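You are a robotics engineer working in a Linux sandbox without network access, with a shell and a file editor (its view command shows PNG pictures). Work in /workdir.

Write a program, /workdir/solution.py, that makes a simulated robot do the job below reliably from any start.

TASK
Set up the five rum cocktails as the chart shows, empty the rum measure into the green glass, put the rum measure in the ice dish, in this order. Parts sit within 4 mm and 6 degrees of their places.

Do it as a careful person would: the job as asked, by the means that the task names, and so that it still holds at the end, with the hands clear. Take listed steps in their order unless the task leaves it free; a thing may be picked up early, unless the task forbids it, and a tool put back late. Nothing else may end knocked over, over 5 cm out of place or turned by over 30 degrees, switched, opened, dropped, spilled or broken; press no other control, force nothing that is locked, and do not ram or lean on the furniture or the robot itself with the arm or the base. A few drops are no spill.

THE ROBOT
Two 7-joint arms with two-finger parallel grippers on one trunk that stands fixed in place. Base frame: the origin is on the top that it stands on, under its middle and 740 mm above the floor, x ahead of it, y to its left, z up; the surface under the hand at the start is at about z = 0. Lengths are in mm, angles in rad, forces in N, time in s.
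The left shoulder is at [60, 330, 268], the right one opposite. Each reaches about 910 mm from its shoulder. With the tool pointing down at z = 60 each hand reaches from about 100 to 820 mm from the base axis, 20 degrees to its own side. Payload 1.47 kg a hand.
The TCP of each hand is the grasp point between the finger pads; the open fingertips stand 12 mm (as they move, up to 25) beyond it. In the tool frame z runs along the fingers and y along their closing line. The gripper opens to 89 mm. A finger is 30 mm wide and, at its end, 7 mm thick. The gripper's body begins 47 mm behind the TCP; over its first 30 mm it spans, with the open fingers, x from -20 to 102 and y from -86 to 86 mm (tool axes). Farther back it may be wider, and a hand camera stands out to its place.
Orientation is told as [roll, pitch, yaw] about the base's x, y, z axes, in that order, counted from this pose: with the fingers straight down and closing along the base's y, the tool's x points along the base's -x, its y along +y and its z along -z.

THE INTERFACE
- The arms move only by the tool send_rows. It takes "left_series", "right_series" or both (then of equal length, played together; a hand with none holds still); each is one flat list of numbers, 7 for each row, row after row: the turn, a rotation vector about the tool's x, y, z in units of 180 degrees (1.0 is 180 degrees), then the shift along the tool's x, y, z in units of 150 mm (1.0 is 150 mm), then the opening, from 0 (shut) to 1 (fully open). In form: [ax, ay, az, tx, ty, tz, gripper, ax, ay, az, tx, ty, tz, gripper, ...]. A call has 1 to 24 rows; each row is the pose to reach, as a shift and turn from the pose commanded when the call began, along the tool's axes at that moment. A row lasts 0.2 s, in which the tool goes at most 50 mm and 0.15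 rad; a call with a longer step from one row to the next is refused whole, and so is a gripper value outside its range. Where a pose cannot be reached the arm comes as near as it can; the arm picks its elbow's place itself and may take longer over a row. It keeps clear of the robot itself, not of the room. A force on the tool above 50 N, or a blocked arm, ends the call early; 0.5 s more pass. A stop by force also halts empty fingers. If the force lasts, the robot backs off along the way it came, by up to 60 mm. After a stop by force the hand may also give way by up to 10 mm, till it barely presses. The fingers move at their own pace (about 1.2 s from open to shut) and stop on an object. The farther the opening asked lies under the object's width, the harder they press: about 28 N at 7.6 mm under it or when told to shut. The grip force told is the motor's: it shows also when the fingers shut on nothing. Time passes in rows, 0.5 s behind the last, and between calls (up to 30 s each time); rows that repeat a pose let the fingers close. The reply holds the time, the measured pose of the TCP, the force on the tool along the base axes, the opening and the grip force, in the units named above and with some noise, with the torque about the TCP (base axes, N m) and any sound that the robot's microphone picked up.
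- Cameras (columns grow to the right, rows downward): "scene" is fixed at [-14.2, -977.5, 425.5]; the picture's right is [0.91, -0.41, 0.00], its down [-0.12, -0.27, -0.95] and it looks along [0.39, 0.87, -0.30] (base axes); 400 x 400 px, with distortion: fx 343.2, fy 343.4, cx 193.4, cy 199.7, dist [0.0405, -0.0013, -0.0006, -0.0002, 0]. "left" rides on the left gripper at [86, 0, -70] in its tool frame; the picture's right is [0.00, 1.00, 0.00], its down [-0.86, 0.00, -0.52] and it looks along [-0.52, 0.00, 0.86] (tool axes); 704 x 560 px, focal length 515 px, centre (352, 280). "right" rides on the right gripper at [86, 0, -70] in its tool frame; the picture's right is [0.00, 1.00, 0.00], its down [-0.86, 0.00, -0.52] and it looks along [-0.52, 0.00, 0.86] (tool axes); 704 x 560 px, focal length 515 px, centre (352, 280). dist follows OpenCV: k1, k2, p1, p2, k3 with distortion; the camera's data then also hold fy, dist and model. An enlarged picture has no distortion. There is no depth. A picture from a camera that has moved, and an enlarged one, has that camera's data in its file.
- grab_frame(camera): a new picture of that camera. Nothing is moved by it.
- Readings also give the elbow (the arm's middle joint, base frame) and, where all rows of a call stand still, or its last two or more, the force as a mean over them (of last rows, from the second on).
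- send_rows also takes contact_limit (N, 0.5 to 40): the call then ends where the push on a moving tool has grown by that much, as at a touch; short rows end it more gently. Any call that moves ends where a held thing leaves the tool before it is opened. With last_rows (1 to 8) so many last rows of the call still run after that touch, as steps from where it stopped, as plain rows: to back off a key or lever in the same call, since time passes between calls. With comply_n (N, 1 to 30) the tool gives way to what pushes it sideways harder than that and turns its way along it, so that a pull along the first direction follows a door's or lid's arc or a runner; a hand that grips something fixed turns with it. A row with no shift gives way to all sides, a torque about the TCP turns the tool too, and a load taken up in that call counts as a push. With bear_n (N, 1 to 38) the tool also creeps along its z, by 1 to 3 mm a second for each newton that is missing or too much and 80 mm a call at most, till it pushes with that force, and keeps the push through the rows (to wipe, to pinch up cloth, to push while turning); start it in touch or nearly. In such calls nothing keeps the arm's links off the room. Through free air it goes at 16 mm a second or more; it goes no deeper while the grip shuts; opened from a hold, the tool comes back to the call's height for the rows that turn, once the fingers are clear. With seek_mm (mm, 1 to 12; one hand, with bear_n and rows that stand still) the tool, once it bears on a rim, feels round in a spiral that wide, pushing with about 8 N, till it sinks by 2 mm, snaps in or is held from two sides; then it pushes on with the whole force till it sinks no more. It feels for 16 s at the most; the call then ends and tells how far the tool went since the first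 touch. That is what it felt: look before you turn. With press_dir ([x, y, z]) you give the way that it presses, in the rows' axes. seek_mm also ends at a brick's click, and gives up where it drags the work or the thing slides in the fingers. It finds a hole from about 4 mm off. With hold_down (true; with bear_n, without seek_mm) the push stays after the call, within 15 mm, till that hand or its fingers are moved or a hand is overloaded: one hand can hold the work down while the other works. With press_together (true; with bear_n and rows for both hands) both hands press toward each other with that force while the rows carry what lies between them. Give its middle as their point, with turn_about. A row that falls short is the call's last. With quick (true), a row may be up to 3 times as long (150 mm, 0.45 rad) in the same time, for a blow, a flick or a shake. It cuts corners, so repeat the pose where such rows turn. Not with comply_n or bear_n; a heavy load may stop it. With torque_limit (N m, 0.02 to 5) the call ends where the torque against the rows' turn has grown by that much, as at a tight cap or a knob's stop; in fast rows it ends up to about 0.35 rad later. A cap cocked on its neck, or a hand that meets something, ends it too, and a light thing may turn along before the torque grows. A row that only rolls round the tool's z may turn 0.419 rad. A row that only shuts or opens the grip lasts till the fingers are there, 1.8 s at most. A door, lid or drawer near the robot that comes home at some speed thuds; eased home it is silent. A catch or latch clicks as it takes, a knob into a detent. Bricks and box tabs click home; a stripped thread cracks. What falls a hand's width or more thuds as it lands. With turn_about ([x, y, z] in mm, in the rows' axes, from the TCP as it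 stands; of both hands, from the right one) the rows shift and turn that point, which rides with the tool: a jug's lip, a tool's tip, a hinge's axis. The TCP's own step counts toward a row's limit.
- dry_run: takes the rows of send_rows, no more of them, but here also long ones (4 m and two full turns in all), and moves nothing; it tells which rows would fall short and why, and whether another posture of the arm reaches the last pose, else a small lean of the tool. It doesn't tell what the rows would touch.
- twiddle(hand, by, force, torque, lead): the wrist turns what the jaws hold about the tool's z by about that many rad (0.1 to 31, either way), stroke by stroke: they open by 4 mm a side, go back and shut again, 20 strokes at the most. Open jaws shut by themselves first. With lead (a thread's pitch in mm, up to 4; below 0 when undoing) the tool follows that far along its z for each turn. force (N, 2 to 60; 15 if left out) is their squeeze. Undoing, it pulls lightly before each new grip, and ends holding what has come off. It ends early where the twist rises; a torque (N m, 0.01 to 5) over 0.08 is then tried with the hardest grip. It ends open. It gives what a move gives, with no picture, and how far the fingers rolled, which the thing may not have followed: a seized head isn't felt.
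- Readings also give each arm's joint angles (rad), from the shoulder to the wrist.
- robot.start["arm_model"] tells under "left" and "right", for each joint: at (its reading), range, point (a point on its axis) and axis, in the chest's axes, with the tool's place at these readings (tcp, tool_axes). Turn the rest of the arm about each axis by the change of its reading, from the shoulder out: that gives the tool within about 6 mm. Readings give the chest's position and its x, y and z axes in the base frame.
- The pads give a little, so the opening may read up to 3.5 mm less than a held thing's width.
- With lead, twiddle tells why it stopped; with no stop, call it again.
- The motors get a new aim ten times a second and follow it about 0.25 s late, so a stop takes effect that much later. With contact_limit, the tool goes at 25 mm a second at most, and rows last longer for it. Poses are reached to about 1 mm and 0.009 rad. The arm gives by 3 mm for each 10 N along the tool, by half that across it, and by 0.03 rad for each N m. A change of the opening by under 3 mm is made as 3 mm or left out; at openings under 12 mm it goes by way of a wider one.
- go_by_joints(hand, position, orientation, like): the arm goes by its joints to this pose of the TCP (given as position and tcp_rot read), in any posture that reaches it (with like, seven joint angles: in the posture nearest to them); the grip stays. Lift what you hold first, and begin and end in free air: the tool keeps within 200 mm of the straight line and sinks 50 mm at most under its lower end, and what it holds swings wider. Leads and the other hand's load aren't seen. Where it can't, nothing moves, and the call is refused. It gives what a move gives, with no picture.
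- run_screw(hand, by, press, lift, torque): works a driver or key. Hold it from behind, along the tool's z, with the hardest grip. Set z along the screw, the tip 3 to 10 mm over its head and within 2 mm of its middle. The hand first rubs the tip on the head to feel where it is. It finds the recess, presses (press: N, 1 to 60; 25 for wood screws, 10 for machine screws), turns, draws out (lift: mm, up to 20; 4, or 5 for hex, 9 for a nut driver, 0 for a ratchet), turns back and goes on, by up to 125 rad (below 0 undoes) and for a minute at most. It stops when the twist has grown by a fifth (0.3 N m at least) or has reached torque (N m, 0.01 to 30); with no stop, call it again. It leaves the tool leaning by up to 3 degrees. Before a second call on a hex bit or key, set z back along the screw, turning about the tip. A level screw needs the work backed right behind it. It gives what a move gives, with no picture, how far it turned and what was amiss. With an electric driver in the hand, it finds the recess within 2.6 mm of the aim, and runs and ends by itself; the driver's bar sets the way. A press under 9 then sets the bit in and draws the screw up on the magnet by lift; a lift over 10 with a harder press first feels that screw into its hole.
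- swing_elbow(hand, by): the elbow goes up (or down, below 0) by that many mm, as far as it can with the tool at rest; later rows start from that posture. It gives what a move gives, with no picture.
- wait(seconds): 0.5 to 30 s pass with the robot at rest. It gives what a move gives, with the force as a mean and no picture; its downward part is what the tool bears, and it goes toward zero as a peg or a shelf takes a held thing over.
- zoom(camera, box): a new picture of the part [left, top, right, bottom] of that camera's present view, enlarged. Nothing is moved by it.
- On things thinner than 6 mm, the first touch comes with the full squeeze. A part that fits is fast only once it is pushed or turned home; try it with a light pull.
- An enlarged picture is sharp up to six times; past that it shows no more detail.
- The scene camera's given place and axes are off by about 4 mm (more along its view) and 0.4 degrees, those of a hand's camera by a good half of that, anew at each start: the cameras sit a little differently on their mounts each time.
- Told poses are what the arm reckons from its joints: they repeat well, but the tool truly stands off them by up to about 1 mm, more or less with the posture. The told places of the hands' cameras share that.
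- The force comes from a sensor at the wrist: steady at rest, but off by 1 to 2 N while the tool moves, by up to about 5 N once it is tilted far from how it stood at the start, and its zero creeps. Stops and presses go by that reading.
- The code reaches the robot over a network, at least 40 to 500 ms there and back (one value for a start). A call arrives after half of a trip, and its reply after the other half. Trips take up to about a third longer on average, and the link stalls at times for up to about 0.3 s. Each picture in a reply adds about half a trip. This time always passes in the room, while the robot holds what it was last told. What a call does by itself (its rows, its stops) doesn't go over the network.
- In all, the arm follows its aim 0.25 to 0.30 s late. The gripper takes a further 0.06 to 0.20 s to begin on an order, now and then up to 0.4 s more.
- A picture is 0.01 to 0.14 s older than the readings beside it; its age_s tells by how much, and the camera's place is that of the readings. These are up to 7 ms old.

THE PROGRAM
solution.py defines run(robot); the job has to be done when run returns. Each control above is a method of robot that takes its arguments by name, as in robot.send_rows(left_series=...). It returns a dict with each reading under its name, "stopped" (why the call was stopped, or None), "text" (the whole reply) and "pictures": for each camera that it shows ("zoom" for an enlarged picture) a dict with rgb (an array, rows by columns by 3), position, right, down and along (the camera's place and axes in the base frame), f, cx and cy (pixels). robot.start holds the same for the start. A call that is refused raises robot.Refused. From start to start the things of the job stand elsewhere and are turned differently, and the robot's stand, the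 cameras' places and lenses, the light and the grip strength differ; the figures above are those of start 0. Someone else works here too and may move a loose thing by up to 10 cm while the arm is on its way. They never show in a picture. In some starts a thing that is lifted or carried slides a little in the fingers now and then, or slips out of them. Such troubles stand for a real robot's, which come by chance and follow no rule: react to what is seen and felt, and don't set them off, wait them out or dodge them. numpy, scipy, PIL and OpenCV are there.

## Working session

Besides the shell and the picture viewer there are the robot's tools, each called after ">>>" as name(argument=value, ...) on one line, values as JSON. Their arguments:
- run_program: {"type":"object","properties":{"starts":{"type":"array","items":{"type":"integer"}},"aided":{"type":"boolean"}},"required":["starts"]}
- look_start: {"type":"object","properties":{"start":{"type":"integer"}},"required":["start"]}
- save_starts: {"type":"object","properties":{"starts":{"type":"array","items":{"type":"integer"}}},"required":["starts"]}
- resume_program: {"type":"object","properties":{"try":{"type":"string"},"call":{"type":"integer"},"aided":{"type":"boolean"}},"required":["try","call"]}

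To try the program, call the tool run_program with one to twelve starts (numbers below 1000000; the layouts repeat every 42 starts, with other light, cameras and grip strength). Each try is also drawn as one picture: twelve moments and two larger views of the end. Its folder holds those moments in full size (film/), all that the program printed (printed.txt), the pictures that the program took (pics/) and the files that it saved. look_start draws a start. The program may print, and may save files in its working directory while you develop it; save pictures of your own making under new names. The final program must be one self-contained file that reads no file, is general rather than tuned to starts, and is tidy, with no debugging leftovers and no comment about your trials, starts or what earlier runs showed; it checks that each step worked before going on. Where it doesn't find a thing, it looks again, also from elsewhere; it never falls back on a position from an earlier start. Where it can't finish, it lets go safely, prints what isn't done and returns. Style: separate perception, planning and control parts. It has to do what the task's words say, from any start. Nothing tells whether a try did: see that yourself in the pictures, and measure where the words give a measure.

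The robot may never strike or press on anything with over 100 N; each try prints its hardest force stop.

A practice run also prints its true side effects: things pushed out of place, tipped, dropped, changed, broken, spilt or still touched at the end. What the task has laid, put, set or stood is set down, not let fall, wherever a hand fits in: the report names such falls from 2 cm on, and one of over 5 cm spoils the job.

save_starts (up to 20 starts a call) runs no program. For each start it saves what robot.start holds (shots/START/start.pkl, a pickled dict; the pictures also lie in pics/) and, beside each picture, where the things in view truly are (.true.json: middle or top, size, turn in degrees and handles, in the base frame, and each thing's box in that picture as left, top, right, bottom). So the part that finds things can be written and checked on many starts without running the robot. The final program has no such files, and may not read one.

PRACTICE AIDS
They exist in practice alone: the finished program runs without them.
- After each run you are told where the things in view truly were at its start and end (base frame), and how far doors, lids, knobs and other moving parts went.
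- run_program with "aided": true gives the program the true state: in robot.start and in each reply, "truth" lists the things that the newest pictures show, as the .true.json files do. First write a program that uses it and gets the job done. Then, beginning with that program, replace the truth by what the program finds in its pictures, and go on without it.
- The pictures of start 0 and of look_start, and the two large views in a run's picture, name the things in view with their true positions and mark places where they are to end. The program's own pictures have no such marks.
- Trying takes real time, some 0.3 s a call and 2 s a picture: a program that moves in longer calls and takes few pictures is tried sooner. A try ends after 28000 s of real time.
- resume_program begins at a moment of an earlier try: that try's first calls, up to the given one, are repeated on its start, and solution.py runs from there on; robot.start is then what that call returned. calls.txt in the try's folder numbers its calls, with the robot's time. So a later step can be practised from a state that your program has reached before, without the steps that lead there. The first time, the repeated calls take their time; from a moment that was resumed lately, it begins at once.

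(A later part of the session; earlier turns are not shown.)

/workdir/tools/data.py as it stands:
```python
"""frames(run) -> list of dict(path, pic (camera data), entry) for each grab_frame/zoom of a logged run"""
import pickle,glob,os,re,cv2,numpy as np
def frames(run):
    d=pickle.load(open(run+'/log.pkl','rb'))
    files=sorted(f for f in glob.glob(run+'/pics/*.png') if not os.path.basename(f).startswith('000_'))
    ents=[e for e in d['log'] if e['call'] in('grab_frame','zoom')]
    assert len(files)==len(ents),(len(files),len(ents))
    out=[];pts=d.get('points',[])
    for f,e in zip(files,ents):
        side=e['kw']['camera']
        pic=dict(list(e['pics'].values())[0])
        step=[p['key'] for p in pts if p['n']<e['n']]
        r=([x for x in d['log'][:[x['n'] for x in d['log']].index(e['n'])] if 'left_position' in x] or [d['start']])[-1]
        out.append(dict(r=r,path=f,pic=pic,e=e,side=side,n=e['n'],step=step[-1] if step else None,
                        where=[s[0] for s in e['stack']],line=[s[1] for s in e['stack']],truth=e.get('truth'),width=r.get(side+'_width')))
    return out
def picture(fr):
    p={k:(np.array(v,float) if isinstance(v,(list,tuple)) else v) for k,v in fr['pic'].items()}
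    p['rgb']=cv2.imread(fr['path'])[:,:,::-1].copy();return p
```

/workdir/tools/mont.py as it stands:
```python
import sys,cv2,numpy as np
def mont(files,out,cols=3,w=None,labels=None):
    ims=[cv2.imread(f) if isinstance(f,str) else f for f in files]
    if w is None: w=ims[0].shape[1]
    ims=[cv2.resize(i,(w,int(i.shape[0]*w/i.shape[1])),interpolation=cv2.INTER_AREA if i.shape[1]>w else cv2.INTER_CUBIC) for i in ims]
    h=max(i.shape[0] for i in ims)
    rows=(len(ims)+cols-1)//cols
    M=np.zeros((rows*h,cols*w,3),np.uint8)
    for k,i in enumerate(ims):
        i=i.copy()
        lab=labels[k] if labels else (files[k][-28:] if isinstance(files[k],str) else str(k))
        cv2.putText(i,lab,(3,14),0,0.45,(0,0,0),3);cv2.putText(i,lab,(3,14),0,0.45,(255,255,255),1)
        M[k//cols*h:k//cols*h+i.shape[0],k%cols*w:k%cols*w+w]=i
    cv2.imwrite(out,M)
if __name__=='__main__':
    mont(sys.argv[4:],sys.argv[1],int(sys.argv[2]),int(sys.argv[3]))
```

>>> run_program(starts=[230,231,232,233,234,235,236,237,238,239], aided=false)

```text
start 230: the program ran to its end; ended at 784 s after 477 calls; force stops 0; side effects: none; picture: runs/048_start230/film.png
truly, at the start (base frame, mm): tasting board middle [273.0, -101.0, 11.0], turned -101.0 degrees; green glass middle [476.0, -210.0, 41.0], turned -52.0 degrees; lime wheel middle [447.0, -406.0, 27.0], turned -90.0 degrees; blue glass middle [472.0, 137.0, 41.0], turned 74.0 degrees; ice block middle [184.0, 378.0, 20.0], turned -124.0 degrees; lime wheel middle [379.0, -406.0, 27.0], turned -90.0 degrees; orange glass middle [456.0, -80.0, 41.0], turned 105.0 degrees; ice block middle [266.0, 397.0, 20.0], turned -117.0 degrees; orange wheel middle [515.0, -407.0, 33.0], turned -90.0 degrees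; yellow glass middle [471.0, -308.0, 41.0], turned -52.0 degrees; pineapple wedge middle [413.0, -406.0, 27.0], turned -90.0 degrees; red glass middle [472.0, 17.0, 41.0], turned 57.0 degrees; lemon wheel middle [481.0, -406.0, 30.0], turned -90.0 degrees; rum measure middle [202.0, 236.0, 28.0], turned 95.0 degrees; dish top [225.0, 388.0, 4.0], turned -122.0 degrees; recipe chart middle [661.0, 171.0, 133.0], turned -91.0 degrees
truly, at the end (base frame, mm): tasting board middle [273.0, -101.0, 11.0], turned -101.0 degrees; green glass middle [321.0, 78.0, 54.0], turned -38.0 degrees; ice block middle [303.0, -13.0, 43.0], turned 104.0 degrees; lime wheel middle [330.0, 53.0, 92.0], turned 109.0 degrees; blue glass middle [303.0, -13.0, 54.0], turned 74.0 degrees; ice block middle [286.0, -105.0, 43.0], turned 129.0 degrees; lime wheel middle [312.0, -38.0, 92.0], turned 109.0 degrees; orange glass middle [285.0, -104.0, 54.0], turned 90.0 degrees; orange wheel middle [295.0, -129.0, 92.0], turned 109.0 degrees; yellow glass middle [267.0, -193.0, 54.0], turned -68.0 degrees; pineapple wedge middle [275.0, -218.0, 93.0], turned 109.0 degrees; red glass middle [248.0, -284.0, 54.0], turned 57.0 degrees; lemon wheel middle [258.0, -309.0, 92.0], turned -71.0 degrees; rum measure middle [226.0, 387.0, 32.0], turned 62.0 degrees; dish top [225.0, 388.0, 4.0], turned -122.0 degrees
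All done.

start 231: the program ran to its end; ended at 780 s after 528 calls; force stops 0; side effects: none; picture: runs/048_start231/film.png
truly, at the start (base frame, mm): tasting board middle [220.0, 72.0, 11.0], turned -91.0 degrees; green glass middle [419.0, -49.0, 41.0], turned 148.0 degrees; lime wheel middle [375.0, -284.0, 27.0], turned -78.0 degrees; blue glass middle [416.0, 295.0, 41.0], turned 135.0 degrees; lime wheel middle [309.0, -299.0, 27.0], turned -78.0 degrees; orange glass middle [403.0, 47.0, 41.0], turned -15.0 degrees; ice block middle [223.0, 477.0, 20.0], turned -87.0 degrees; orange wheel middle [442.0, -270.0, 33.0], turned -78.0 degrees; yellow glass middle [332.0, -158.0, 41.0], turned -168.0 degrees; pineapple wedge middle [342.0, -292.0, 27.0], turned -78.0 degrees; red glass middle [394.0, 173.0, 41.0], turned -61.0 degrees; lemon wheel middle [408.0, -277.0, 30.0], turned -78.0 degrees; rum measure middle [441.0, 394.0, 28.0], turned 140.0 degrees; leaflet middle [603.0, -190.0, 133.0], turned -92.0 degrees; recipe chart middle [600.0, 290.0, 133.0], turned -90.0 degrees; garnish rack middle [375.0, -284.0, 9.0], turned -78.0 degrees
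truly, at the end (base frame, mm): tasting board middle [220.0, 72.0, 11.0], turned -91.0 degrees; green glass middle [235.0, 256.0, 54.0], turned -155.0 degrees; ice block middle [234.0, 161.0, 43.0], turned 112.0 degrees; lime wheel middle [248.0, 232.0, 92.0], turned 119.0 degrees; blue glass middle [233.0, 163.0, 54.0], turned -93.0 degrees; ice block middle [232.0, 70.0, 43.0], turned -131.0 degrees; lime wheel middle [247.0, 139.0, 92.0], turned -61.0 degrees; orange glass middle [231.0, 72.0, 54.0], turned -29.0 degrees; orange wheel middle [244.0, 48.0, 92.0], turned 119.0 degrees; yellow glass middle [230.0, -21.0, 54.0], turned -168.0 degrees; pineapple wedge middle [243.0, -45.0, 93.0], turned 119.0 degrees; red glass middle [229.0, -113.0, 54.0], turned -105.0 degrees; lemon wheel middle [242.0, -137.0, 92.0], turned 119.0 degrees; rum measure middle [191.0, 449.0, 32.0], turned 144.0 degrees; dish top [192.0, 449.0, 4.0], turned -92.0 degrees; ice dish middle [192.0, 449.0, 7.0], turned -92.0 degrees
Trouble: the orange glass is not where it was.
Trouble: the ice is not where it was.
All done.

start 232: the program ran to its end; ended at 846 s after 461 calls; force stops 0; side effects: none; picture: runs/048_start232/film.png
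truly, at the start (base frame, mm): tasting board middle [272.0, 28.0, 11.0], turned -93.0 degrees; green glass middle [424.0, -236.0, 41.0], turned -91.0 degrees; ice block middle [225.0, 514.0, 20.0], turned 165.0 degrees; lime wheel middle [259.0, -278.0, 27.0], turned -87.0 degrees; blue glass middle [489.0, 341.0, 41.0], turned 74.0 degrees; lime wheel middle [191.0, -281.0, 27.0], turned -87.0 degrees; orange glass middle [508.0, 14.0, 41.0], turned 3.0 degrees; ice block middle [219.0, 455.0, 20.0], turned 179.0 degrees; orange wheel middle [327.0, -274.0, 33.0], turned -87.0 degrees; yellow glass middle [452.0, -69.0, 41.0], turned -92.0 degrees; pineapple wedge middle [225.0, -279.0, 27.0], turned -87.0 degrees; red glass middle [437.0, 106.0, 41.0], turned -49.0 degrees; lemon wheel middle [293.0, -276.0, 30.0], turned -87.0 degrees; rum measure middle [388.0, 465.0, 28.0], turned -101.0 degrees; garnish rack middle [259.0, -278.0, 9.0], turned -87.0 degrees; leaflet middle [657.0, -192.0, 133.0], turned -90.0 degrees
truly, at the end (base frame, mm): tasting board middle [272.0, 28.0, 11.0], turned -93.0 degrees; green glass middle [294.0, 211.0, 54.0], turned -46.0 degrees; lime wheel middle [307.0, 186.0, 92.0], turned -63.0 degrees; blue glass middle [290.0, 119.0, 54.0], turned -18.0 degrees; ice block middle [290.0, 118.0, 43.0], turned 20.0 degrees; lime wheel middle [300.0, 94.0, 92.0], turned -65.0 degrees; orange glass middle [284.0, 26.0, 54.0], turned 124.0 degrees; ice block middle [283.0, 26.0, 43.0], turned 137.0 degrees; orange wheel middle [296.0, 2.0, 92.0], turned -63.0 degrees; yellow glass middle [279.0, -66.0, 54.0], turned 28.0 degrees; pineapple wedge middle [291.0, -90.0, 93.0], turned -64.0 degrees; red glass middle [275.0, -157.0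, 54.0], turned 56.0 degrees; lemon wheel middle [287.0, -181.0, 92.0], turned -64.0 degrees; rum measure middle [194.0, 487.0, 32.0], turned -56.0 degrees; dish top [192.0, 487.0, 4.0], turned 174.0 degrees; ice dish middle [192.0, 487.0, 7.0], turned 174.0 degrees
All done.

start 233: the program ran to its end; ended at 805 s after 506 calls; force stops 0; side effects: none; picture: runs/048_start233/film.png
truly, at the start (base frame, mm): tasting board middle [290.0, -93.0, 11.0], turned -89.0 degrees; green glass middle [476.0, -160.0, 41.0], turned -175.0 degrees; lime wheel middle [279.0, -465.0, 27.0], turned -103.0 degrees; blue glass middle [410.0, 116.0, 41.0], turned -72.0 degrees; lime wheel middle [213.0, -450.0, 27.0], turned -103.0 degrees; orange glass middle [470.0, -73.0, 41.0], turned 51.0 degrees; orange wheel middle [345.0, -481.0, 33.0], turned -103.0 degrees; yellow glass middle [430.0, -333.0, 41.0], turned 148.0 degrees; pineapple wedge middle [246.0, -457.0, 27.0], turned -103.0 degrees; red glass middle [432.0, 17.0, 41.0], turned 88.0 degrees; lemon wheel middle [312.0, -473.0, 30.0], turned -103.0 degrees; rum measure middle [483.0, 261.0, 28.0], turned 74.0 degrees; leaflet middle [648.0, -318.0, 133.0], turned -88.0 degrees; garnish rack middle [279.0, -465.0, 9.0], turned -103.0 degrees; recipe chart middle [640.0, 203.0, 133.0], turned -89.0 degrees
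truly, at the end (base frame, mm): tasting board middle [290.0, -93.0, 11.0], turned -89.0 degrees; lime wheel middle [312.0, 69.0, 92.0], turned 121.0 degrees; blue glass middle [301.0, 0.0, 54.0], turned -102.0 degrees; lime wheel middle [314.0, -23.0, 92.0], turned 121.0 degrees; orange glass middle [301.0, -93.0, 54.0], turned 171.0 degrees; orange wheel middle [316.0, -116.0, 92.0], turned 121.0 degrees; yellow glass middle [304.0, -184.0, 54.0], turned -136.0 degrees; pineapple wedge middle [318.0, -207.0, 93.0], turned -59.0 degrees; red glass middle [305.0, -277.0, 54.0], turned 58.0 degrees; lemon wheel middle [319.0, -300.0, 92.0], turned -59.0 degrees; rum measure middle [345.0, 424.0, 32.0], turned 179.0 degrees; dish top [344.0, 423.0, 4.0], turned -170.0 degrees; garnish rack middle [279.0, -465.0, 9.0], turned -103.0 degrees
All done.

start 234: the program ran to its end; ended at 915 s after 527 calls; force stops 0; side effects: none; picture: runs/048_start234/film.png
truly, at the start (base frame, mm): tasting board middle [197.0, 17.0, 11.0], turned -86.0 degrees; green glass middle [451.0, -120.0, 41.0], turned 95.0 degrees; ice block middle [234.0, 362.0, 20.0], turned -34.0 degrees; lime wheel middle [295.0, -352.0, 27.0], turned -86.0 degrees; blue glass middle [446.0, 220.0, 41.0], turned -120.0 degrees; ice block middle [289.0, 337.0, 20.0], turned -27.0 degrees; lime wheel middle [227.0, -357.0, 27.0], turned -86.0 degrees; orange glass middle [419.0, -1.0, 41.0], turned -171.0 degrees; ice block middle [260.0, 417.0, 20.0], turned -20.0 degrees; orange wheel middle [363.0, -348.0, 33.0], turned -86.0 degrees; yellow glass middle [403.0, -226.0, 41.0], turned 84.0 degrees; pineapple wedge middle [261.0, -355.0, 27.0], turned -86.0 degrees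; red glass middle [350.0, 97.0, 41.0], turned -79.0 degrees; lemon wheel middle [329.0, -350.0, 30.0], turned -86.0 degrees; rum measure middle [354.0, 245.0, 28.0], turned -9.0 degrees; dish top [274.0, 377.0, 4.0], turned -25.0 degrees
truly, at the end (base frame, mm): tasting board middle [197.0, 17.0, 11.0], turned -86.0 degrees; green glass middle [198.0, 201.0, 54.0], turned 5.0 degrees; lime wheel middle [213.0, 179.0, 92.0], turned 124.0 degrees; blue glass middle [203.0, 109.0, 54.0], turned 136.0 degrees; lime wheel middle [218.0, 86.0, 92.0], turned -56.0 degrees; orange glass middle [209.0, 17.0, 54.0], turned -150.0 degrees; orange wheel middle [224.0, -5.0, 92.0], turned 124.0 degrees; yellow glass middle [214.0, -75.0, 54.0], turned 99.0 degrees; pineapple wedge middle [229.0, -97.0, 93.0], turned -56.0 degrees; red glass middle [221.0, -167.0, 54.0], turned -109.0 degrees; lemon wheel middle [235.0, -189.0, 92.0], turned 123.0 degrees; rum measure middle [275.0, 375.0, 32.0], turned 7.0 degrees; dish top [274.0, 377.0, 4.0], turned -25.0 degrees
Trouble: the yellow glass is not where it was.
All done.

start 235: the program ran to its end; ended at 737 s after 484 calls; force stops 0; side effects: none; picture: runs/048_start235/film.png
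truly, at the start (base frame, mm): tasting board middle [256.0, 25.0, 11.0], turned -94.0 degrees; green glass middle [449.0, -405.0, 41.0], turned -30.0 degrees; ice block middle [372.0, 475.0, 20.0], turned 176.0 degrees; lime wheel middle [288.0, -365.0, 27.0], turned -105.0 degrees; blue glass middle [428.0, 214.0, 41.0], turned 78.0 degrees; ice block middle [312.0, 470.0, 20.0], turned -177.0 degrees; lime wheel middle [223.0, -348.0, 27.0], turned -105.0 degrees; orange glass middle [448.0, -92.0, 41.0], turned -35.0 degrees; ice block middle [377.0, 415.0, 20.0], turned -170.0 degrees; orange wheel middle [354.0, -383.0, 33.0], turned -105.0 degrees; yellow glass middle [477.0, -207.0, 41.0], turned 148.0 degrees; pineapple wedge middle [255.0, -356.0, 27.0], turned -105.0 degrees; red glass middle [424.0, 124.0, 41.0], turned 79.0 degrees; lemon wheel middle [321.0, -374.0, 30.0], turned -105.0 degrees; rum measure middle [454.0, 313.0, 28.0], turned -134.0 degrees; dish top [344.0, 443.0, 4.0], turned -175.0 degrees
truly, at the end (base frame, mm): tasting board middle [256.0, 25.0, 11.0], turned -94.0 degrees; green glass middle [281.0, 207.0, 54.0], turned -150.0 degrees; ice block middle [267.0, 23.0, 43.0], turned 136.0 degrees; lime wheel middle [292.0, 183.0, 92.0], turned 115.0 degrees; blue glass middle [275.0, 115.0, 54.0], turned 79.0 degrees; ice block middle [276.0, 114.0, 43.0], turned 111.0 degrees; lime wheel middle [287.0, 91.0, 92.0], turned -65.0 degrees; orange glass middle [268.0, 24.0, 54.0], turned -139.0 degrees; orange wheel middle [279.0, 0.0, 92.0], turned -64.0 degrees; yellow glass middle [261.0, -68.0, 54.0], turned 43.0 degrees; pineapple wedge middle [272.0, -93.0, 93.0], turned 116.0 degrees; red glass middle [253.0, -160.0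, 54.0], turned 64.0 degrees; lemon wheel middle [265.0, -184.0, 92.0], turned -64.0 degrees; rum measure middle [345.0, 443.0, 32.0], turned -74.0 degrees; dish top [344.0, 443.0, 4.0], turned -175.0 degrees
All done.

start 236: the program ran to its end; ended at 738 s after 479 calls; force stops 0; side effects: none; picture: runs/048_start236/film.png
truly, at the start (base frame, mm): tasting board middle [313.0, 122.0, 11.0], turned -90.0 degrees; green glass middle [437.0, 17.0, 41.0], turned -96.0 degrees; ice block middle [385.0, 613.0, 20.0], turned 141.0 degrees; lime wheel middle [364.0, -263.0, 27.0], turned -113.0 degrees; blue glass middle [466.0, 345.0, 41.0], turned 97.0 degrees; ice block middle [334.0, 643.0, 20.0], turned 148.0 degrees; lime wheel middle [302.0, -237.0, 27.0], turned -113.0 degrees; orange glass middle [472.0, 123.0, 41.0], turned -22.0 degrees; ice block middle [355.0, 561.0, 20.0], turned 155.0 degrees; orange wheel middle [427.0, -289.0, 33.0], turned -113.0 degrees; yellow glass middle [433.0, -91.0, 41.0], turned -121.0 degrees; pineapple wedge middle [333.0, -250.0, 27.0], turned -113.0 degrees; red glass middle [477.0, 232.0, 41.0], turned 67.0 degrees; lemon wheel middle [396.0, -276.0, 30.0], turned -113.0 degrees; rum measure middle [321.0, 439.0, 28.0], turned -150.0 degrees; dish top [344.0, 602.0, 4.0], turned 150.0 degrees
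truly, at the end (base frame, mm): tasting board middle [313.0, 122.0, 11.0], turned -90.0 degrees; green glass middle [324.0, 305.0, 54.0], turned -50.0 degrees; lime wheel middle [338.0, 190.0, 92.0], turned -60.0 degrees; blue glass middle [325.0, 214.0, 54.0], turned 22.0 degrees; lime wheel middle [338.0, 281.0, 92.0], turned -60.0 degrees; orange glass middle [325.0, 121.0, 54.0], turned -142.0 degrees; orange wheel middle [339.0, 99.0, 92.0], turned -60.0 degrees; yellow glass middle [325.0, 29.0, 54.0], turned -106.0 degrees; pineapple wedge middle [339.0, 5.0, 93.0], turned -60.0 degrees; red glass middle [326.0, -62.0, 54.0], turned 167.0 degrees; lemon wheel middle [339.0, -85.0, 92.0], turned -60.0 degrees; rum measure middle [345.0, 602.0, 32.0], turned -120.0 degrees; dish top [344.0, 602.0, 4.0], turned 150.0 degrees; ice dish middle [344.0, 602.0, 7.0], turned 150.0 degrees
All done.

start 237: the program ran to its end; ended at 809 s after 490 calls; force stops 0; side effects: none; picture: runs/048_start237/film.png
truly, at the start (base frame, mm): tasting board middle [258.0, -209.0, 11.0], turned -93.0 degrees; green glass middle [388.0, -259.0, 41.0], turned 154.0 degrees; ice block middle [212.0, 152.0, 20.0], turned 87.0 degrees; lime wheel middle [380.0, -525.0, 27.0], turned -82.0 degrees; blue glass middle [412.0, 189.0, 41.0], turned 161.0 degrees; ice block middle [206.0, 212.0, 20.0], turned 94.0 degrees; lime wheel middle [313.0, -534.0, 27.0], turned -82.0 degrees; orange glass middle [529.0, -177.0, 41.0], turned 6.0 degrees; ice block middle [152.0, 146.0, 20.0], turned 101.0 degrees; orange wheel middle [448.0, -516.0, 33.0], turned -82.0 degrees; yellow glass middle [388.0, -407.0, 41.0], turned -119.0 degrees; pineapple wedge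 middle [347.0, -529.0, 27.0], turned -82.0 degrees; red glass middle [440.0, -133.0, 41.0], turned 163.0 degrees; lemon wheel middle [414.0, -520.0, 30.0], turned -82.0 degrees; rum measure middle [438.0, 279.0, 28.0], turned -100.0 degrees; dish top [179.0, 179.0, 4.0], turned 96.0 degrees
truly, at the end (base frame, mm): tasting board middle [258.0, -209.0, 11.0], turned -93.0 degrees; green glass middle [280.0, -26.0, 54.0], turned -161.0 degrees; ice block middle [276.0, -116.0, 43.0], turned 22.0 degrees; lime wheel middle [292.0, -49.0, 92.0], turned 117.0 degrees; blue glass middle [275.0, -117.0, 54.0], turned 150.0 degrees; ice block middle [280.0, -28.0, 43.0], turned 177.0 degrees; lime wheel middle [288.0, -140.0, 92.0], turned 117.0 degrees; orange glass middle [271.0, -209.0, 54.0], turned -113.0 degrees; orange wheel middle [283.0, -233.0, 92.0], turned -63.0 degrees; yellow glass middle [265.0, -301.0, 54.0], turned -44.0 degrees; pineapple wedge middle [278.0, -325.0, 93.0], turned -63.0 degrees; red glass middle [260.0, -393.0, 54.0], turned 88.0 degrees; lemon wheel middle [272.0, -418.0, 92.0], turned -63.0 degrees; rum measure middle [180.0, 178.0, 32.0], turned 94.0 degrees; garnish rack middle [380.0, -525.0, 9.0], turned -82.0 degrees
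Trouble: the orange glass is not where it was.
All done.

start 238: the program ran to its end; ended at 1261 s after 725 calls; force stops 0; side effects: none; picture: runs/048_start238/film.png
truly, at the start (base frame, mm): tasting board middle [276.0, 8.0, 11.0], turned -88.0 degrees; green glass middle [436.0, -73.0, 41.0], turned -125.0 degrees; ice block middle [279.0, 363.0, 20.0], turned -25.0 degrees; lime wheel middle [256.0, -311.0, 27.0], turned -100.0 degrees; blue glass middle [500.0, 429.0, 41.0], turned 23.0 degrees; ice block middle [336.0, 346.0, 20.0], turned -18.0 degrees; lime wheel middle [190.0, -298.0, 27.0], turned -100.0 degrees; orange glass middle [437.0, 27.0, 41.0], turned -8.0 degrees; ice block middle [296.0, 420.0, 20.0], turned -11.0 degrees; orange wheel middle [323.0, -323.0, 33.0], turned -100.0 degrees; yellow glass middle [416.0, -186.0, 41.0], turned -169.0 degrees; pineapple wedge middle [223.0, -305.0, 27.0], turned -100.0 degrees; red glass middle [421.0, 132.0, 41.0], turned -66.0 degrees; lemon wheel middle [290.0, -317.0, 30.0], turned -100.0 degrees; rum measure middle [419.0, 260.0, 28.0], turned -91.0 degrees; dish top [316.0, 383.0, 4.0], turned -16.0 degrees
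truly, at the end (base frame, mm): tasting board middle [276.0, 8.0, 11.0], turned -88.0 degrees; green glass middle [281.0, 192.0, 54.0], turned -95.0 degrees; ice block middle [288.0, 9.0, 43.0], turned 53.0 degrees; lime wheel middle [296.0, 169.0, 92.0], turned -58.0 degrees; blue glass middle [284.0, 100.0, 54.0], turned 174.0 degrees; ice block middle [282.0, 191.0, 43.0], turned 2.0 degrees; lime wheel middle [299.0, 78.0, 92.0], turned -58.0 degrees; orange glass middle [288.0, 8.0, 54.0], turned 96.0 degrees; ice block middle [284.0, 101.0, 43.0], turned -64.0 degrees; orange wheel middle [302.0, -14.0, 92.0], turned -58.0 degrees; yellow glass middle [291.0, -83.0, 54.0], turned -169.0 degrees; pineapple wedge middle [305.0, -106.0, 93.0], turned -58.0 degrees; red glass middle [294.0, -175.0, 54.0], turned -82.0 degrees; lemon wheel middle [290.0, -317.0, 30.0], turned -100.0 degrees; rum measure middle [419.0, 260.0, 28.0], turned -91.0 degrees; dish top [316.0, 383.0, 4.0], turned -16.0 degrees
Trouble: the fingers do not get hold of the lemon.
Trouble: the lemon is not where it was.
Trouble: the lemon is not where it was.
Trouble: the fingers do not get hold of the lemon.
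Trouble: the fingers do not get hold of the lemon.
Trouble: the fingers do not get hold of the lemon.
Trouble: the lemon is not where it was.
Trouble: the fingers do not get hold of the lemon.
Trouble: the fingers do not get hold of the lemon.
Trouble: the lemon is not where it was.
Trouble: the fingers do not get hold of the lemon.
Trouble: the fingers do not get hold of the lemon.
Not done: put the lemon on the red glass; pour the rum and put the measure into the dish

start 239: the program ran to its end; ended at 838 s after 464 calls; force stops 0; side effects: none; picture: runs/048_start239/film.png
truly, at the start (base frame, mm): tasting board middle [325.0, 235.0, 11.0], turned -86.0 degrees; green glass middle [93.0, 172.0, 41.0], turned -150.0 degrees; ice block middle [371.0, 613.0, 20.0], turned -179.0 degrees; lime wheel middle [348.0, -68.0, 27.0], turned -87.0 degrees; blue glass middle [456.0, 409.0, 41.0], turned 84.0 degrees; ice block middle [312.0, 603.0, 20.0], turned -172.0 degrees; lime wheel middle [280.0, -72.0, 27.0], turned -87.0 degrees; orange glass middle [479.0, 221.0, 41.0], turned 24.0 degrees; ice block middle [381.0, 554.0, 20.0], turned -165.0 degrees; orange wheel middle [416.0, -65.0, 33.0], turned -87.0 degrees; yellow glass middle [184.0, 30.0, 41.0], turned -114.0 degrees; pineapple wedge middle [314.0, -70.0, 27.0], turned -87.0 degrees; red glass middle [484.0, 322.0, 41.0], turned 162.0 degrees; lemon wheel middle [382.0, -67.0, 30.0], turned -87.0 degrees; rum measure middle [129.0, 579.0, 28.0], turned -148.0 degrees; dish top [347.0, 579.0, 4.0], turned -170.0 degrees
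truly, at the end (base frame, mm): tasting board middle [325.0, 235.0, 11.0], turned -86.0 degrees; green glass middle [324.0, 419.0, 54.0], turned -60.0 degrees; lime wheel middle [339.0, 396.0, 92.0], turned -56.0 degrees; blue glass middle [330.0, 328.0, 54.0], turned -96.0 degrees; ice block middle [337.0, 236.0, 43.0], turned 144.0 degrees; lime wheel middle [345.0, 305.0, 92.0], turned -56.0 degrees; orange glass middle [337.0, 236.0, 54.0], turned 175.0 degrees; ice block middle [331.0, 327.0, 43.0], turned -152.0 degrees; orange wheel middle [353.0, 214.0, 92.0], turned -56.0 degrees; yellow glass middle [342.0, 144.0, 54.0], turned -70.0 degrees; pineapple wedge middle [357.0, 122.0, 93.0], turned -56.0 degrees; red glass middle [349.0, 52.0, 54.0], turned -93.0 degrees; lemon wheel middle [364.0, 30.0, 92.0], turned -56.0 degrees; rum measure middle [346.0, 579.0, 32.0], turned 4.0 degrees; dish top [347.0, 579.0, 4.0], turned -170.0 degrees; ice dish middle [347.0, 579.0, 7.0], turned -170.0 degrees
All done.
```

```bash
cd /workdir && ls runs/048_start238 runs/048_start238/pics | head -30; ls runs/048_start238/pics | wc -l; sed -n '380,470p' runs/048_start238/calls.txt | cut -c1-200; cat /tmp/v.py
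```

```text
runs/048_start238:
calls.txt
film
film.png
pics
printed.txt
solution.py

runs/048_start238/pics:
000_left.json
000_left.png
000_right.json
000_right.png
000_scene.json
000_scene.png
005_left.json
005_left.png
010_left.json
010_left.png
014_left.json
014_left.png
018_left.json
018_left.png
025_right.json
025_right.png
030_right.json
030_right.png
033_right.json
033_right.png
037_right.json
240
380 672.1 s grab_frame
381 674.2 s send_rows
382 674.7 s grab_frame
383 676.4 s send_rows
384 679.2 s send_rows
385 681.0 s send_rows
386 682.3 s send_rows
387 684.4 s send_rows
388 686.5 s send_rows
389 686.9 s dry_run
390 689.4 s send_rows
391 689.7 s grab_frame
392 692.3 s send_rows
393 692.6 s grab_frame
394 694.4 s send_rows
395 696.0 s send_rows
396 699.2 s send_rows
397 703.5 s send_rows
398 704.9 s send_rows
399 706.8 s send_rows
400 707.2 s grab_frame
401 709.1 s send_rows
402 709.5 s dry_run
403 711.6 s send_rows
404 715.0 s go_by_joints
405 717.8 s go_by_joints
406 718.6 s dry_run
407 722.1 s send_rows
408 724.0 s swing_elbow
409 724.5 s grab_frame
410 728.8 s go_by_joints
411 731.6 s go_by_joints
412 732.1 s dry_run
413 732.5 s dry_run
414 734.5 s send_rows
415 734.9 s dry_run
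416 738.6 s send_rows
417 739.0 s grab_frame
418 741.0 s send_rows
419 741.4 s grab_frame
420 743.0 s send_rows
421 746.0 s send_rows
422 747.7 s send_rows
423 749.1 s send_rows
424 750.7 s send_rows
425 752.0 s send_rows
426 753.5 s send_rows
427 754.8 s send_rows
428 756.3 s send_rows
429 758.3 s send_rows
430 758.8 s dry_run
431 759.1 s dry_run
432 759.5 s dry_run
433 760.0 s dry_run
434 764.1 s send_rows
435 767.4 s go_by_joints
436 770.3 s go_by_joints
437 771.0 s dry_run
438 774.5 s send_rows
439 776.5 s swing_elbow
440 776.9 s grab_frame
441 781.4 s go_by_joints
442 783.6 s go_by_joints
443 784.1 s dry_run
444 784.5 s dry_run
445 786.5 s send_rows
446 786.9 s dry_run
447 791.4 s send_rows
448 791.8 s grab_frame
449 793.9 s send_rows
450 794.3 s grab_frame
451 796.4 s send_rows
452 796.8 s dry_run
453 797.2 s dry_run
454 797.5 s dry_run
455 798.0 s dry_run
456 802.1 s send_rows
457 805.3 s go_by_joints
458 808.2 s go_by_joints
459 809.0 s dry_run
460 812.5 s send_rows
461 814.4 s swing_elbow
462 814.8 s grab_frame
463 819.2 s go_by_joints
464 821.3 s go_by_joints
465 821.6 s dry_run
466 822.2 s dry_run
467 823.3 s send_rows
468 823.7 s dry_run
469 828.2 s send_rows
470 828.6 s grab_frame
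import sys;sys.path.insert(0,'/workdir/tools')
from pz import *
S=load('1_facts','2a_core','2b_find');S.print=lambda *a:0
F=open_run(S,sys.argv[1]);k=float(sys.argv[2])
grid([cv2.putText(draw(F[int(n)]['view']()),n,(10,30),0,1,(0,0,255),2) for n in sys.argv[4:]],int(sys.argv[3]),k=k)
```

View /workdir/runs/048_start238/film.png

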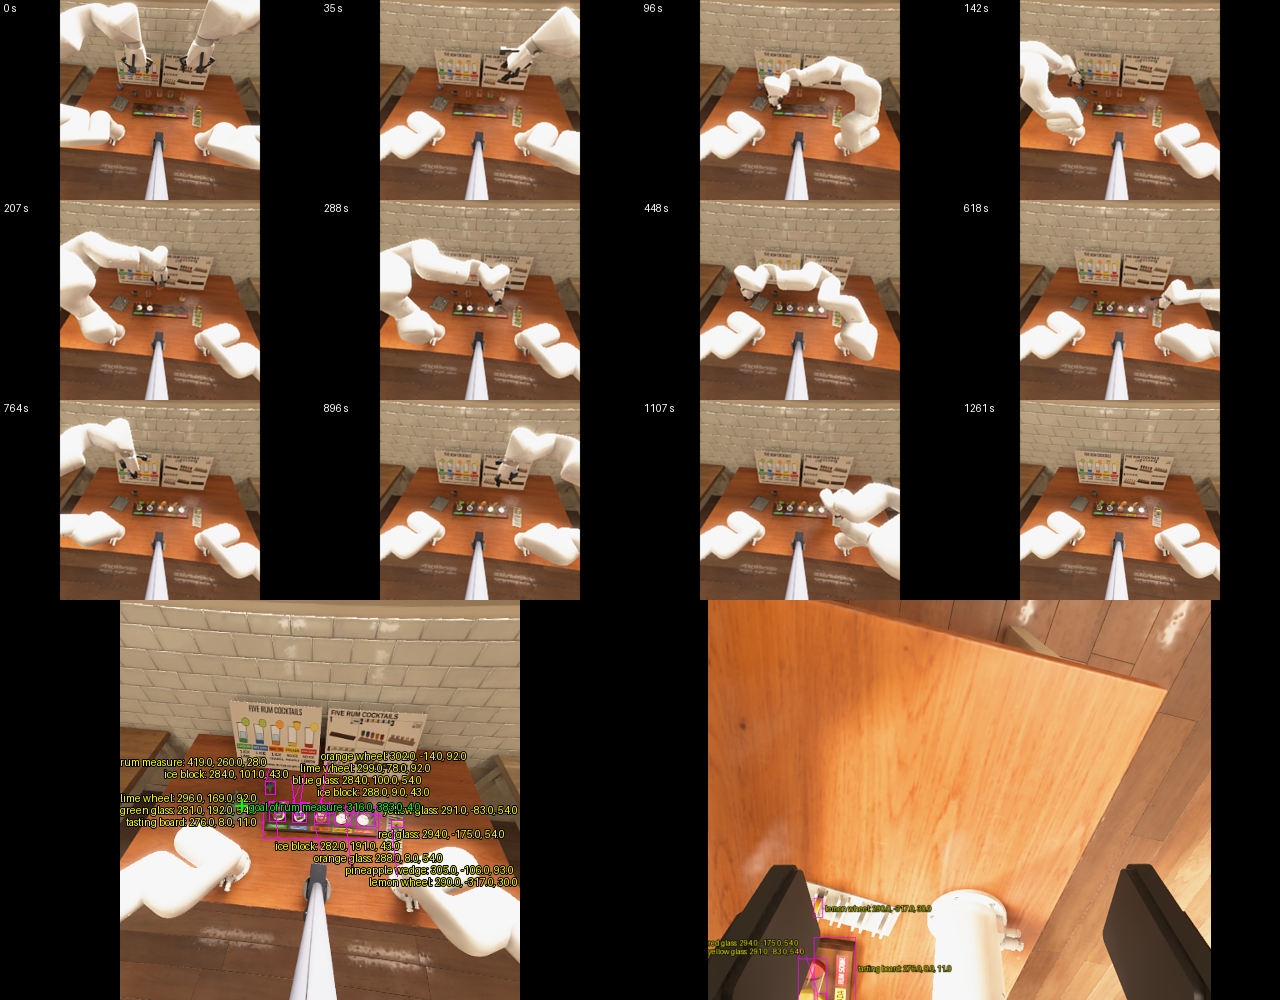

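```bash
cd /workdir && ls runs/048_start238/pics/*.png | sed 's/.*\///' | tr '\n' ' '; cat tools/pz.py; cat runs/048_start238/pics/409_right.json; python3 - <<'EOF'
import cv2,numpy as np,glob
fs=[glob.glob(f'/workdir/runs/048_start238/pics/{n:03d}_*.png')[0] for n in (409,417,419,440,448,450)]
ims=[cv2.putText(cv2.imread(f),f[-13:-4],(10,30),0,1,(255,0,0),2) for f in fs]
cv2.imwrite('/tmp/o.png',cv2.resize(np.vstack([np.hstack(ims[:3]),np.hstack(ims[3:])]),None,fx=0.8,fy=0.8,interpolation=cv2.INTER_AREA))
EOF
```

```text
000_left.png 000_right.png 000_scene.png 005_left.png 010_left.png 014_left.png 018_left.png 025_right.png 030_right.png 033_right.png 037_right.png 045_right.png 047_right.png 059_right.png 060_right.png 063_right.png 064_right.png 073_right.png 087_left.png 089_left.png 102_left.png 103_left.png 106_left.png 107_left.png 116_left.png 124_left.png 126_left.png 137_left.png 138_left.png 141_left.png 142_left.png 152_left.png 160_left.png 162_left.png 172_left.png 173_left.png 175_left.png 176_left.png 184_left.png 192_left.png 194_left.png 204_left.png 205_left.png 207_left.png 208_left.png 217_left.png 225_left.png 227_left.png 237_left.png 239_left.png 244_left.png 250_left.png 256_left.png 258_left.png 268_left.png 270_left.png 276_left.png 280_left.png 291_right.png 293_right.png 302_right.png 304_right.png 310_right.png 316_right.png 327_left.png 329_left.png 338_left.png 340_left.png 348_left.png 360_right.png 362_right.png 373_right.png 376_right.png 383_right.png 390_right.png 392_right.png 403_right.png 405_right.png 416_right.png 427_left.png 429_left.png 439_left.png 441_left.png 448_left.png 458_right.png 466_left.png 468_left.png 490_right.png 498_left.png 500_left.png 513_right.png 521_left.png 523_left.png 536_right.png 544_left.png 546_left.png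 568_right.png 575_right.png 577_right.png 594_right.png 602_left.png 604_left.png 625_right.png 633_left.png 635_left.png 647_right.png 656_left.png 658_left.png 679_right.png 686_right.png 688_right.png 704_right.png 712_left.png 714_left.png 726_right.png 735_left.png 737_left.png 757_right.png 765_left.png 768_left.png """perception test helpers"""
import sys,types,glob,pickle,json,cv2,numpy as np
sys.path.insert(0,'/workdir/tools')
from data import frames,picture
from mont import mont
np.set_printoptions(precision=2,suppress=True,linewidth=170)
def load(*parts):
    S=types.ModuleType('S');sys.modules['S']=S
    src=''.join(open(f'/workdir/src/{p}.py').read() for p in parts)
    open('/tmp/S.py','w').write(src)
    exec(compile(src,'/tmp/S.py','exec'),S.__dict__);return S
def tool_of(S,r,side):
    return np.array(r[side+'_position'],float),S.Rotation.from_euler('xyz',r[side+'_tcp_rot']).as_matrix()@S.TOOL_DOWN
def view_of(S,fr,cam=None):
    p=picture(fr);t=tool_of(S,fr['r'],fr['side'])
    v=S.View(p['rgb'],cam or S.Camera.as_told(p,*t),*t);v.hide_fingers(fr['width']);return v
def start_view(S,n,side,cal=True):
    d=pickle.load(open(f'/workdir/shots/{n}/start.pkl','rb'))
    p={k:(np.array(v) if isinstance(v,(list,tuple)) else v) for k,v in d['pictures'][side].items()}
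    t=tool_of(S,d,side);c=S.Camera.as_told(p,*t)
    if cal: c=S.calibrated(c,[p['rgb']])
    v=S.View(p['rgb'],c,*t);v.hide_fingers(d[side+'_width'])
    v.truth=json.load(open(glob.glob(f'/workdir/shots/{n}/pics/*{side}.true.json')[0]));return v
def load_run(S,run):
    F=frames('/workdir/runs/'+run);cams={}
    for side in('left','right'):
        G=[f for f in F if f['side']==side and f['step'] and f['step'][0]=='survey' and f['width']>88]
        cams[side]=S.calibrated(S.Camera.as_told(picture(G[0]),*tool_of(S,G[0]['r'],side)),[picture(f)['rgb'] for f in G])
    for f in F: f['view']=lambda f=f: view_of(S,f,cams[f['side']])
    return F,cams
RUNS=['024_start26','024_start5','024_start8','024_start17','020_start0','020_start2']
def draw(view,solids=(),origin=None,axes=None,im=None,col=(0,255,0),k=1):
    if im is None:
        im=cv2.resize((view.rgb*(0.6+0.4*view.clear[...,None])).astype(np.uint8)[:,:,::-1],None,fx=k,fy=k,interpolation=cv2.INTER_CUBIC)
    if solids:
        P=view.outline([(origin+c@axes.T,s) for c,s in solids])[0]
        for u in (view.project(P)+0.5)*k-0.5: cv2.circle(im,(int(u[0]*8),int(u[1]*8)),8,col,-1,cv2.LINE_AA,3)
    return im
def rect(v,o,u,w,hu,hw,s,grid=10):
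    a=np.arange(-hu*s,hu*s+1)/s;b=np.arange(-hw*s,hw*s+1)/s
    P=np.array(o,float)+a[None,:,None]*np.array(u)+b[::-1,None,None]*np.array(w)
    uv=v.project(P).astype(np.float32)
    im=np.clip(cv2.remap(v.rgb,uv,None,cv2.INTER_CUBIC),0,255).astype(np.uint8)[:,:,::-1].copy()
    if grid:
        ov=im.copy()
        for x in range(-int(hu//grid)*grid,int(hu)+1,grid): cv2.line(ov,(int((x+hu)*s),0),(int((x+hu)*s),9999),(255,255,0) if x else (255,0,255),1)
        for y in range(-int(hw//grid)*grid,int(hw)+1,grid): cv2.line(ov,(0,int((hw-y)*s)),(9999,int((hw-y)*s)),(255,255,0) if y else (255,0,255),1)
        im=cv2.addWeighted(im,.6,ov,.4,0)
    return im
def tr(f,name): return [t for t in f['truth'] if t['name'].startswith(name)]
NAMES={'glass':'glass','measure':'rum measure','board':'tasting board','dish':'dish','rack':'garnish rack','ice':'ice block'}
def truths(T,kind):
    """list of (foot,yaw,name) from truth entries"""
    out={}
    for t in T:
        n=t['name']
        if n==NAMES.get(kind) or (kind=='glass' and n.endswith('glass')) or n.startswith(kind+' w'):
            p=np.array([*t.get('centre',t.get('top'))[:2],t.get('foot_top_z',[0])[0]],float)
            out[tuple(p)]=(p,np.radians(t['yaw']),n)
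        if kind=='rack' and n=='orange wheel' and t['foot_top_z'][0]==5 and not any(x['name']=='garnish rack' for x in T):
            a=np.radians(t['yaw']);p=np.array([t['centre'][0]+68*np.sin(a),t['centre'][1]-68*np.cos(a),0]);out[tuple(p)]=(p,a,'rack')
    return list(out.values())
def load_sets(S):
    out=[]
    for a,d,t in pickle.load(open('/tmp/sets.pkl','rb')):
        v=S.View.__new__(S.View);v.__dict__.update(d);v.camera=S.Camera(**d['camera'])
        out.append((a,v,t['things'] if isinstance(t,dict) else t))
    return out
def wake(v):
    import copy
    w=copy.copy(v);w.rgb=v.rgb.astype(np.float32);w.clear=v.clear.astype(np.float32);return w
def open_run(S,run):
    run=run if '/' in run else '/workdir/runs/'+run
    F=frames(run);pts=pickle.load(open(run+'/log.pkl','rb'))['points']
    cams={s:S.Camera(**h['cam']) for s,h in zip(('left','right'),pts[-1]['hands'])} if len(pts)>1 else {s:(lambda G:S.calibrated(S.Camera.as_told(picture(G[0]),*tool_of(S,G[0]['r'],s)),[picture(f)['rgb'] for f in G]))([f for f in F if f['side']==s and f['width']>88][:4]) for s in('left','right')}
    for f in F: f['view']=lambda f=f: view_of(S,f,cams[f['side']])
    return {f['n']:f for f in F}
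def grid(ims,cols,path='/tmp/o.png',k=1):
    ims=[cv2.resize(i,None,fx=k,fy=k,interpolation=cv2.INTER_AREA) for i in ims] if k!=1 else list(ims)
    ims+=[ims[0]*0]*(-len(ims)%cols)
    cv2.imwrite(path,np.vstack([np.hstack(ims[i:i+cols]) for i in range(0,len(ims),cols)]))
def nearest_truth(f,words):
    tcp=np.array(f['r'][f['side']+'_position'])
    t=min((t for t in f['truth'] if 'centre' in t and any(w in t['name'] for w in words)),key=lambda t:np.hypot(*(np.array(t['centre'])-tcp)[:2]))
    return t,np.array([*t['centre'][:2],t['foot_top_z'][0]],float),np.radians(t['yaw'])
def crop(im,v,p,w,h,k=1):
    u=((v.project(np.array(p,float))+0.5)*k).astype(int);im=cv2.copyMakeBorder(im,h,h,w,w,0)
    x,y=np.clip(u[0],0,704*k),np.clip(u[1],0,560*k)
    return im[y+h//2:y+h//2+h,x+w//2:x+w//2+w].copy()cat: runs/048_start238/pics/409_right.json: No such file or directory
Traceback (most recent call last):
  File "<stdin>", line 2, in <module>
IndexError: list index out of range
```

View /tmp/o.png

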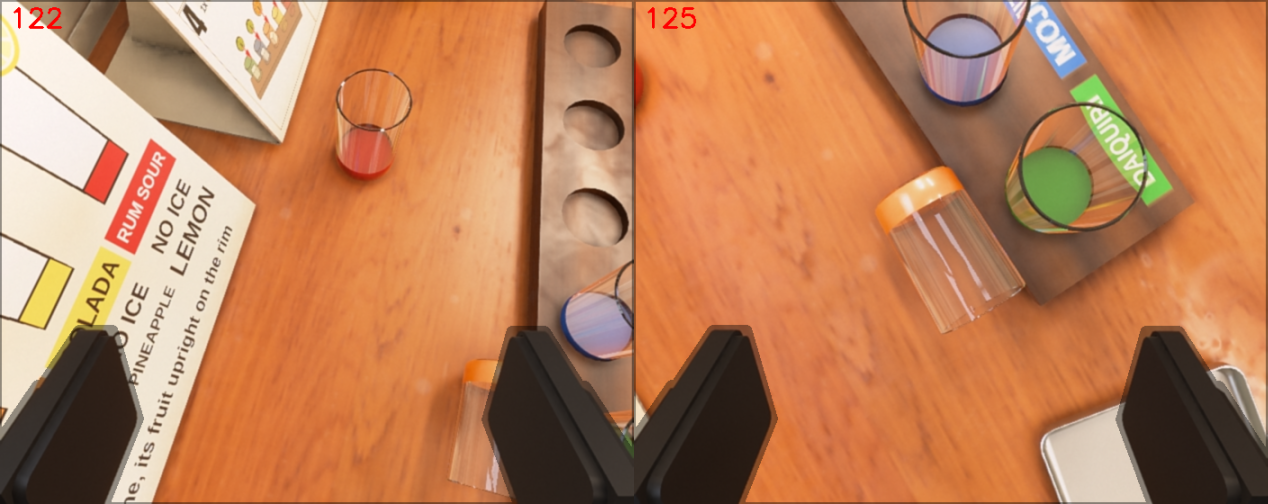

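```bash
cd /workdir && cat runs/048_start238/pics/458_right.json; cat > /tmp/m.py <<'EOF'
import cv2,numpy as np,glob,sys
run,k,cols=sys.argv[1],float(sys.argv[2]),int(sys.argv[3])
fs=[glob.glob(f'/workdir/runs/{run}/pics/{int(n):03d}_*.png')[0] for n in sys.argv[4:]]
ims=[cv2.putText(cv2.imread(f),f.split('/')[-1][:-4],(10,30),0,1,(255,0,0),2) for f in fs]
ims+=[ims[0]*0]*(-len(ims)%cols)
cv2.imwrite('/tmp/o.png',cv2.resize(np.vstack([np.hstack(ims[i:i+cols]) for i in range(0,len(ims),cols)]),None,fx=k,fy=k,interpolation=cv2.INTER_AREA))
EOF
python3 /tmp/m.py 048_start238 0.8 3 458 466 468 490 498 500
```

```text
{"position": [254.7, -309.3, 429.6], "right": [0.8673, -0.4977, 0.0019], "down": [-0.4977, -0.8673, 0.0028], "along": [0.0003, -0.0034, -1.0], "f": 515.3, "cx": 352.0, "cy": 280.0, "age_s": 0.021}
```

View /tmp/o.png

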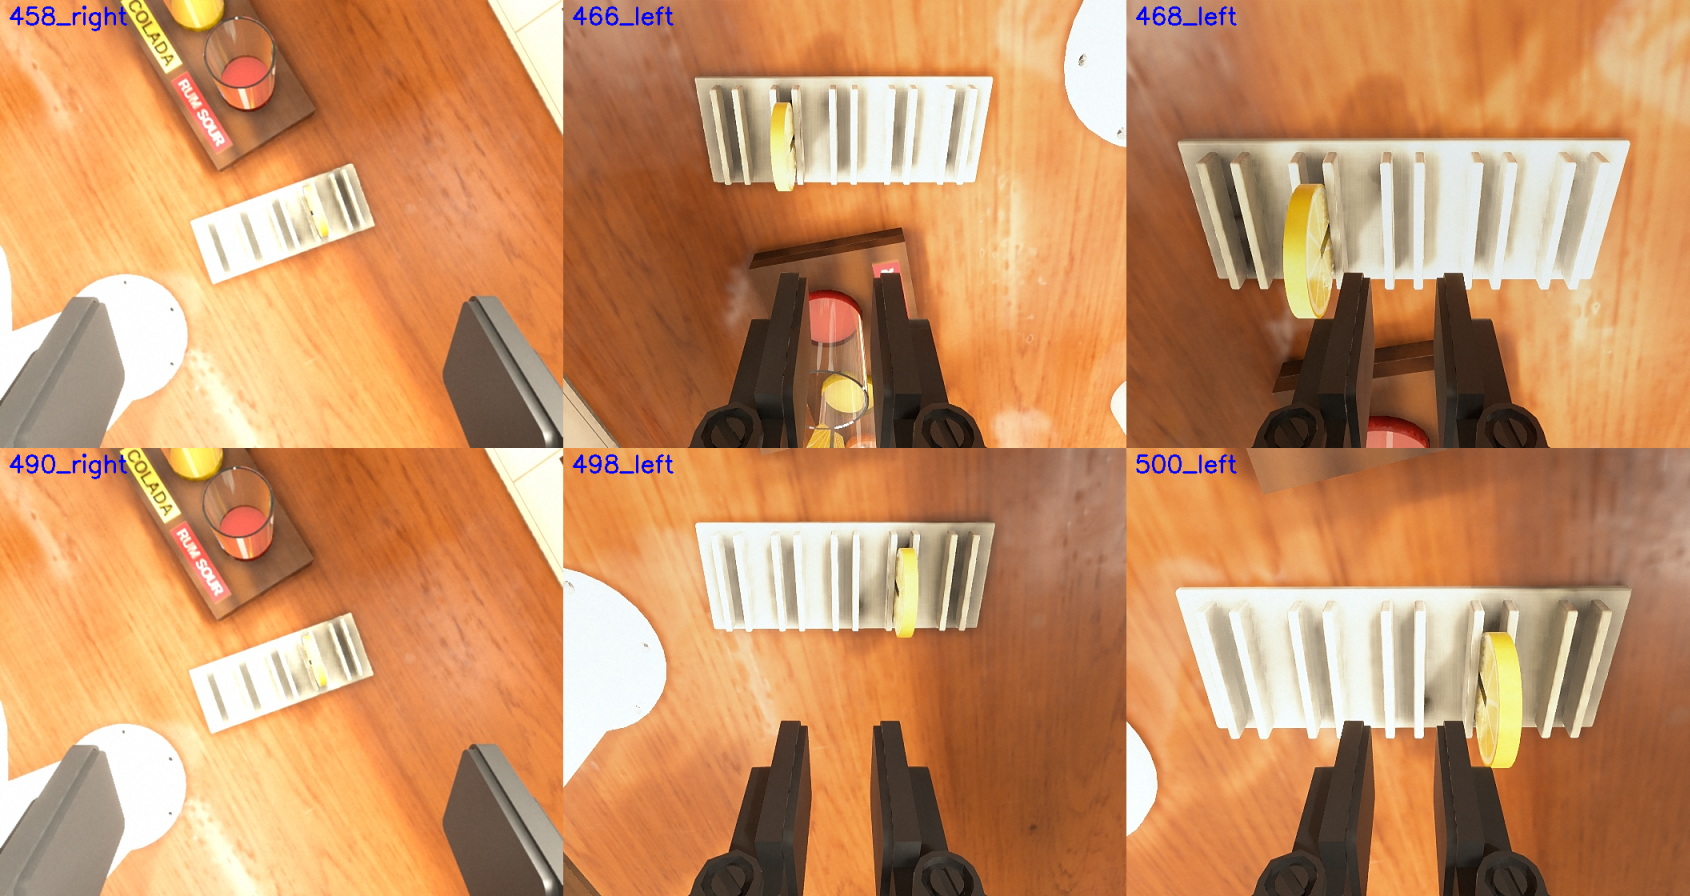

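```bash
cd /workdir && python3 /tmp/m.py 048_start238 0.8 3 30 33 360 362 390 392; cat tools/data.py; ls runs | sed 's/_start.*//' | uniq -c | tr '\n' ' '; du -sh runs
```

```text
"""frames(run) -> list of dict(path, pic (camera data), entry) for each grab_frame/zoom of a logged run"""
import pickle,glob,os,re,cv2,numpy as np
def frames(run):
    d=pickle.load(open(run+'/log.pkl','rb'))
    files=sorted(f for f in glob.glob(run+'/pics/*.png') if not os.path.basename(f).startswith('000_'))
    ents=[e for e in d['log'] if e['call'] in('grab_frame','zoom')]
    assert len(files)==len(ents),(len(files),len(ents))
    out=[];pts=d.get('points',[])
    for f,e in zip(files,ents):
        side=e['kw']['camera']
        pic=dict(list(e['pics'].values())[0])
        step=[p['key'] for p in pts if p['n']<e['n']]
        r=([x for x in d['log'][:[x['n'] for x in d['log']].index(e['n'])] if 'left_position' in x] or [d['start']])[-1]
        out.append(dict(r=r,path=f,pic=pic,e=e,side=side,n=e['n'],step=step[-1] if step else None,
                        where=[s[0] for s in e['stack']],line=[s[1] for s in e['stack']],truth=e.get('truth'),width=r.get(side+'_width')))
    return out
def picture(fr):
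    p={k:(np.array(v,float) if isinstance(v,(list,tuple)) else v) for k,v in fr['pic'].items()}
    p['rgb']=cv2.imread(fr['path'])[:,:,::-1].copy();return p
      1 002       1 005       1 006       1 007       1 008       1 009       1 010       3 011       1 012       1 013       1 014       1 015       1 016       1 017       1 018       1 019       2 020       1 021       1 022       1 023       4 024       2 025      10 026      12 027       1 028       1 029       6 030       1 031       4 032       6 033       1 034       1 035       1 036       1 037      11 038       1 039       1 040      10 041       1 042      10 043       6 044      10 045       1 046       1 047      10 048 6.8G	runs
```

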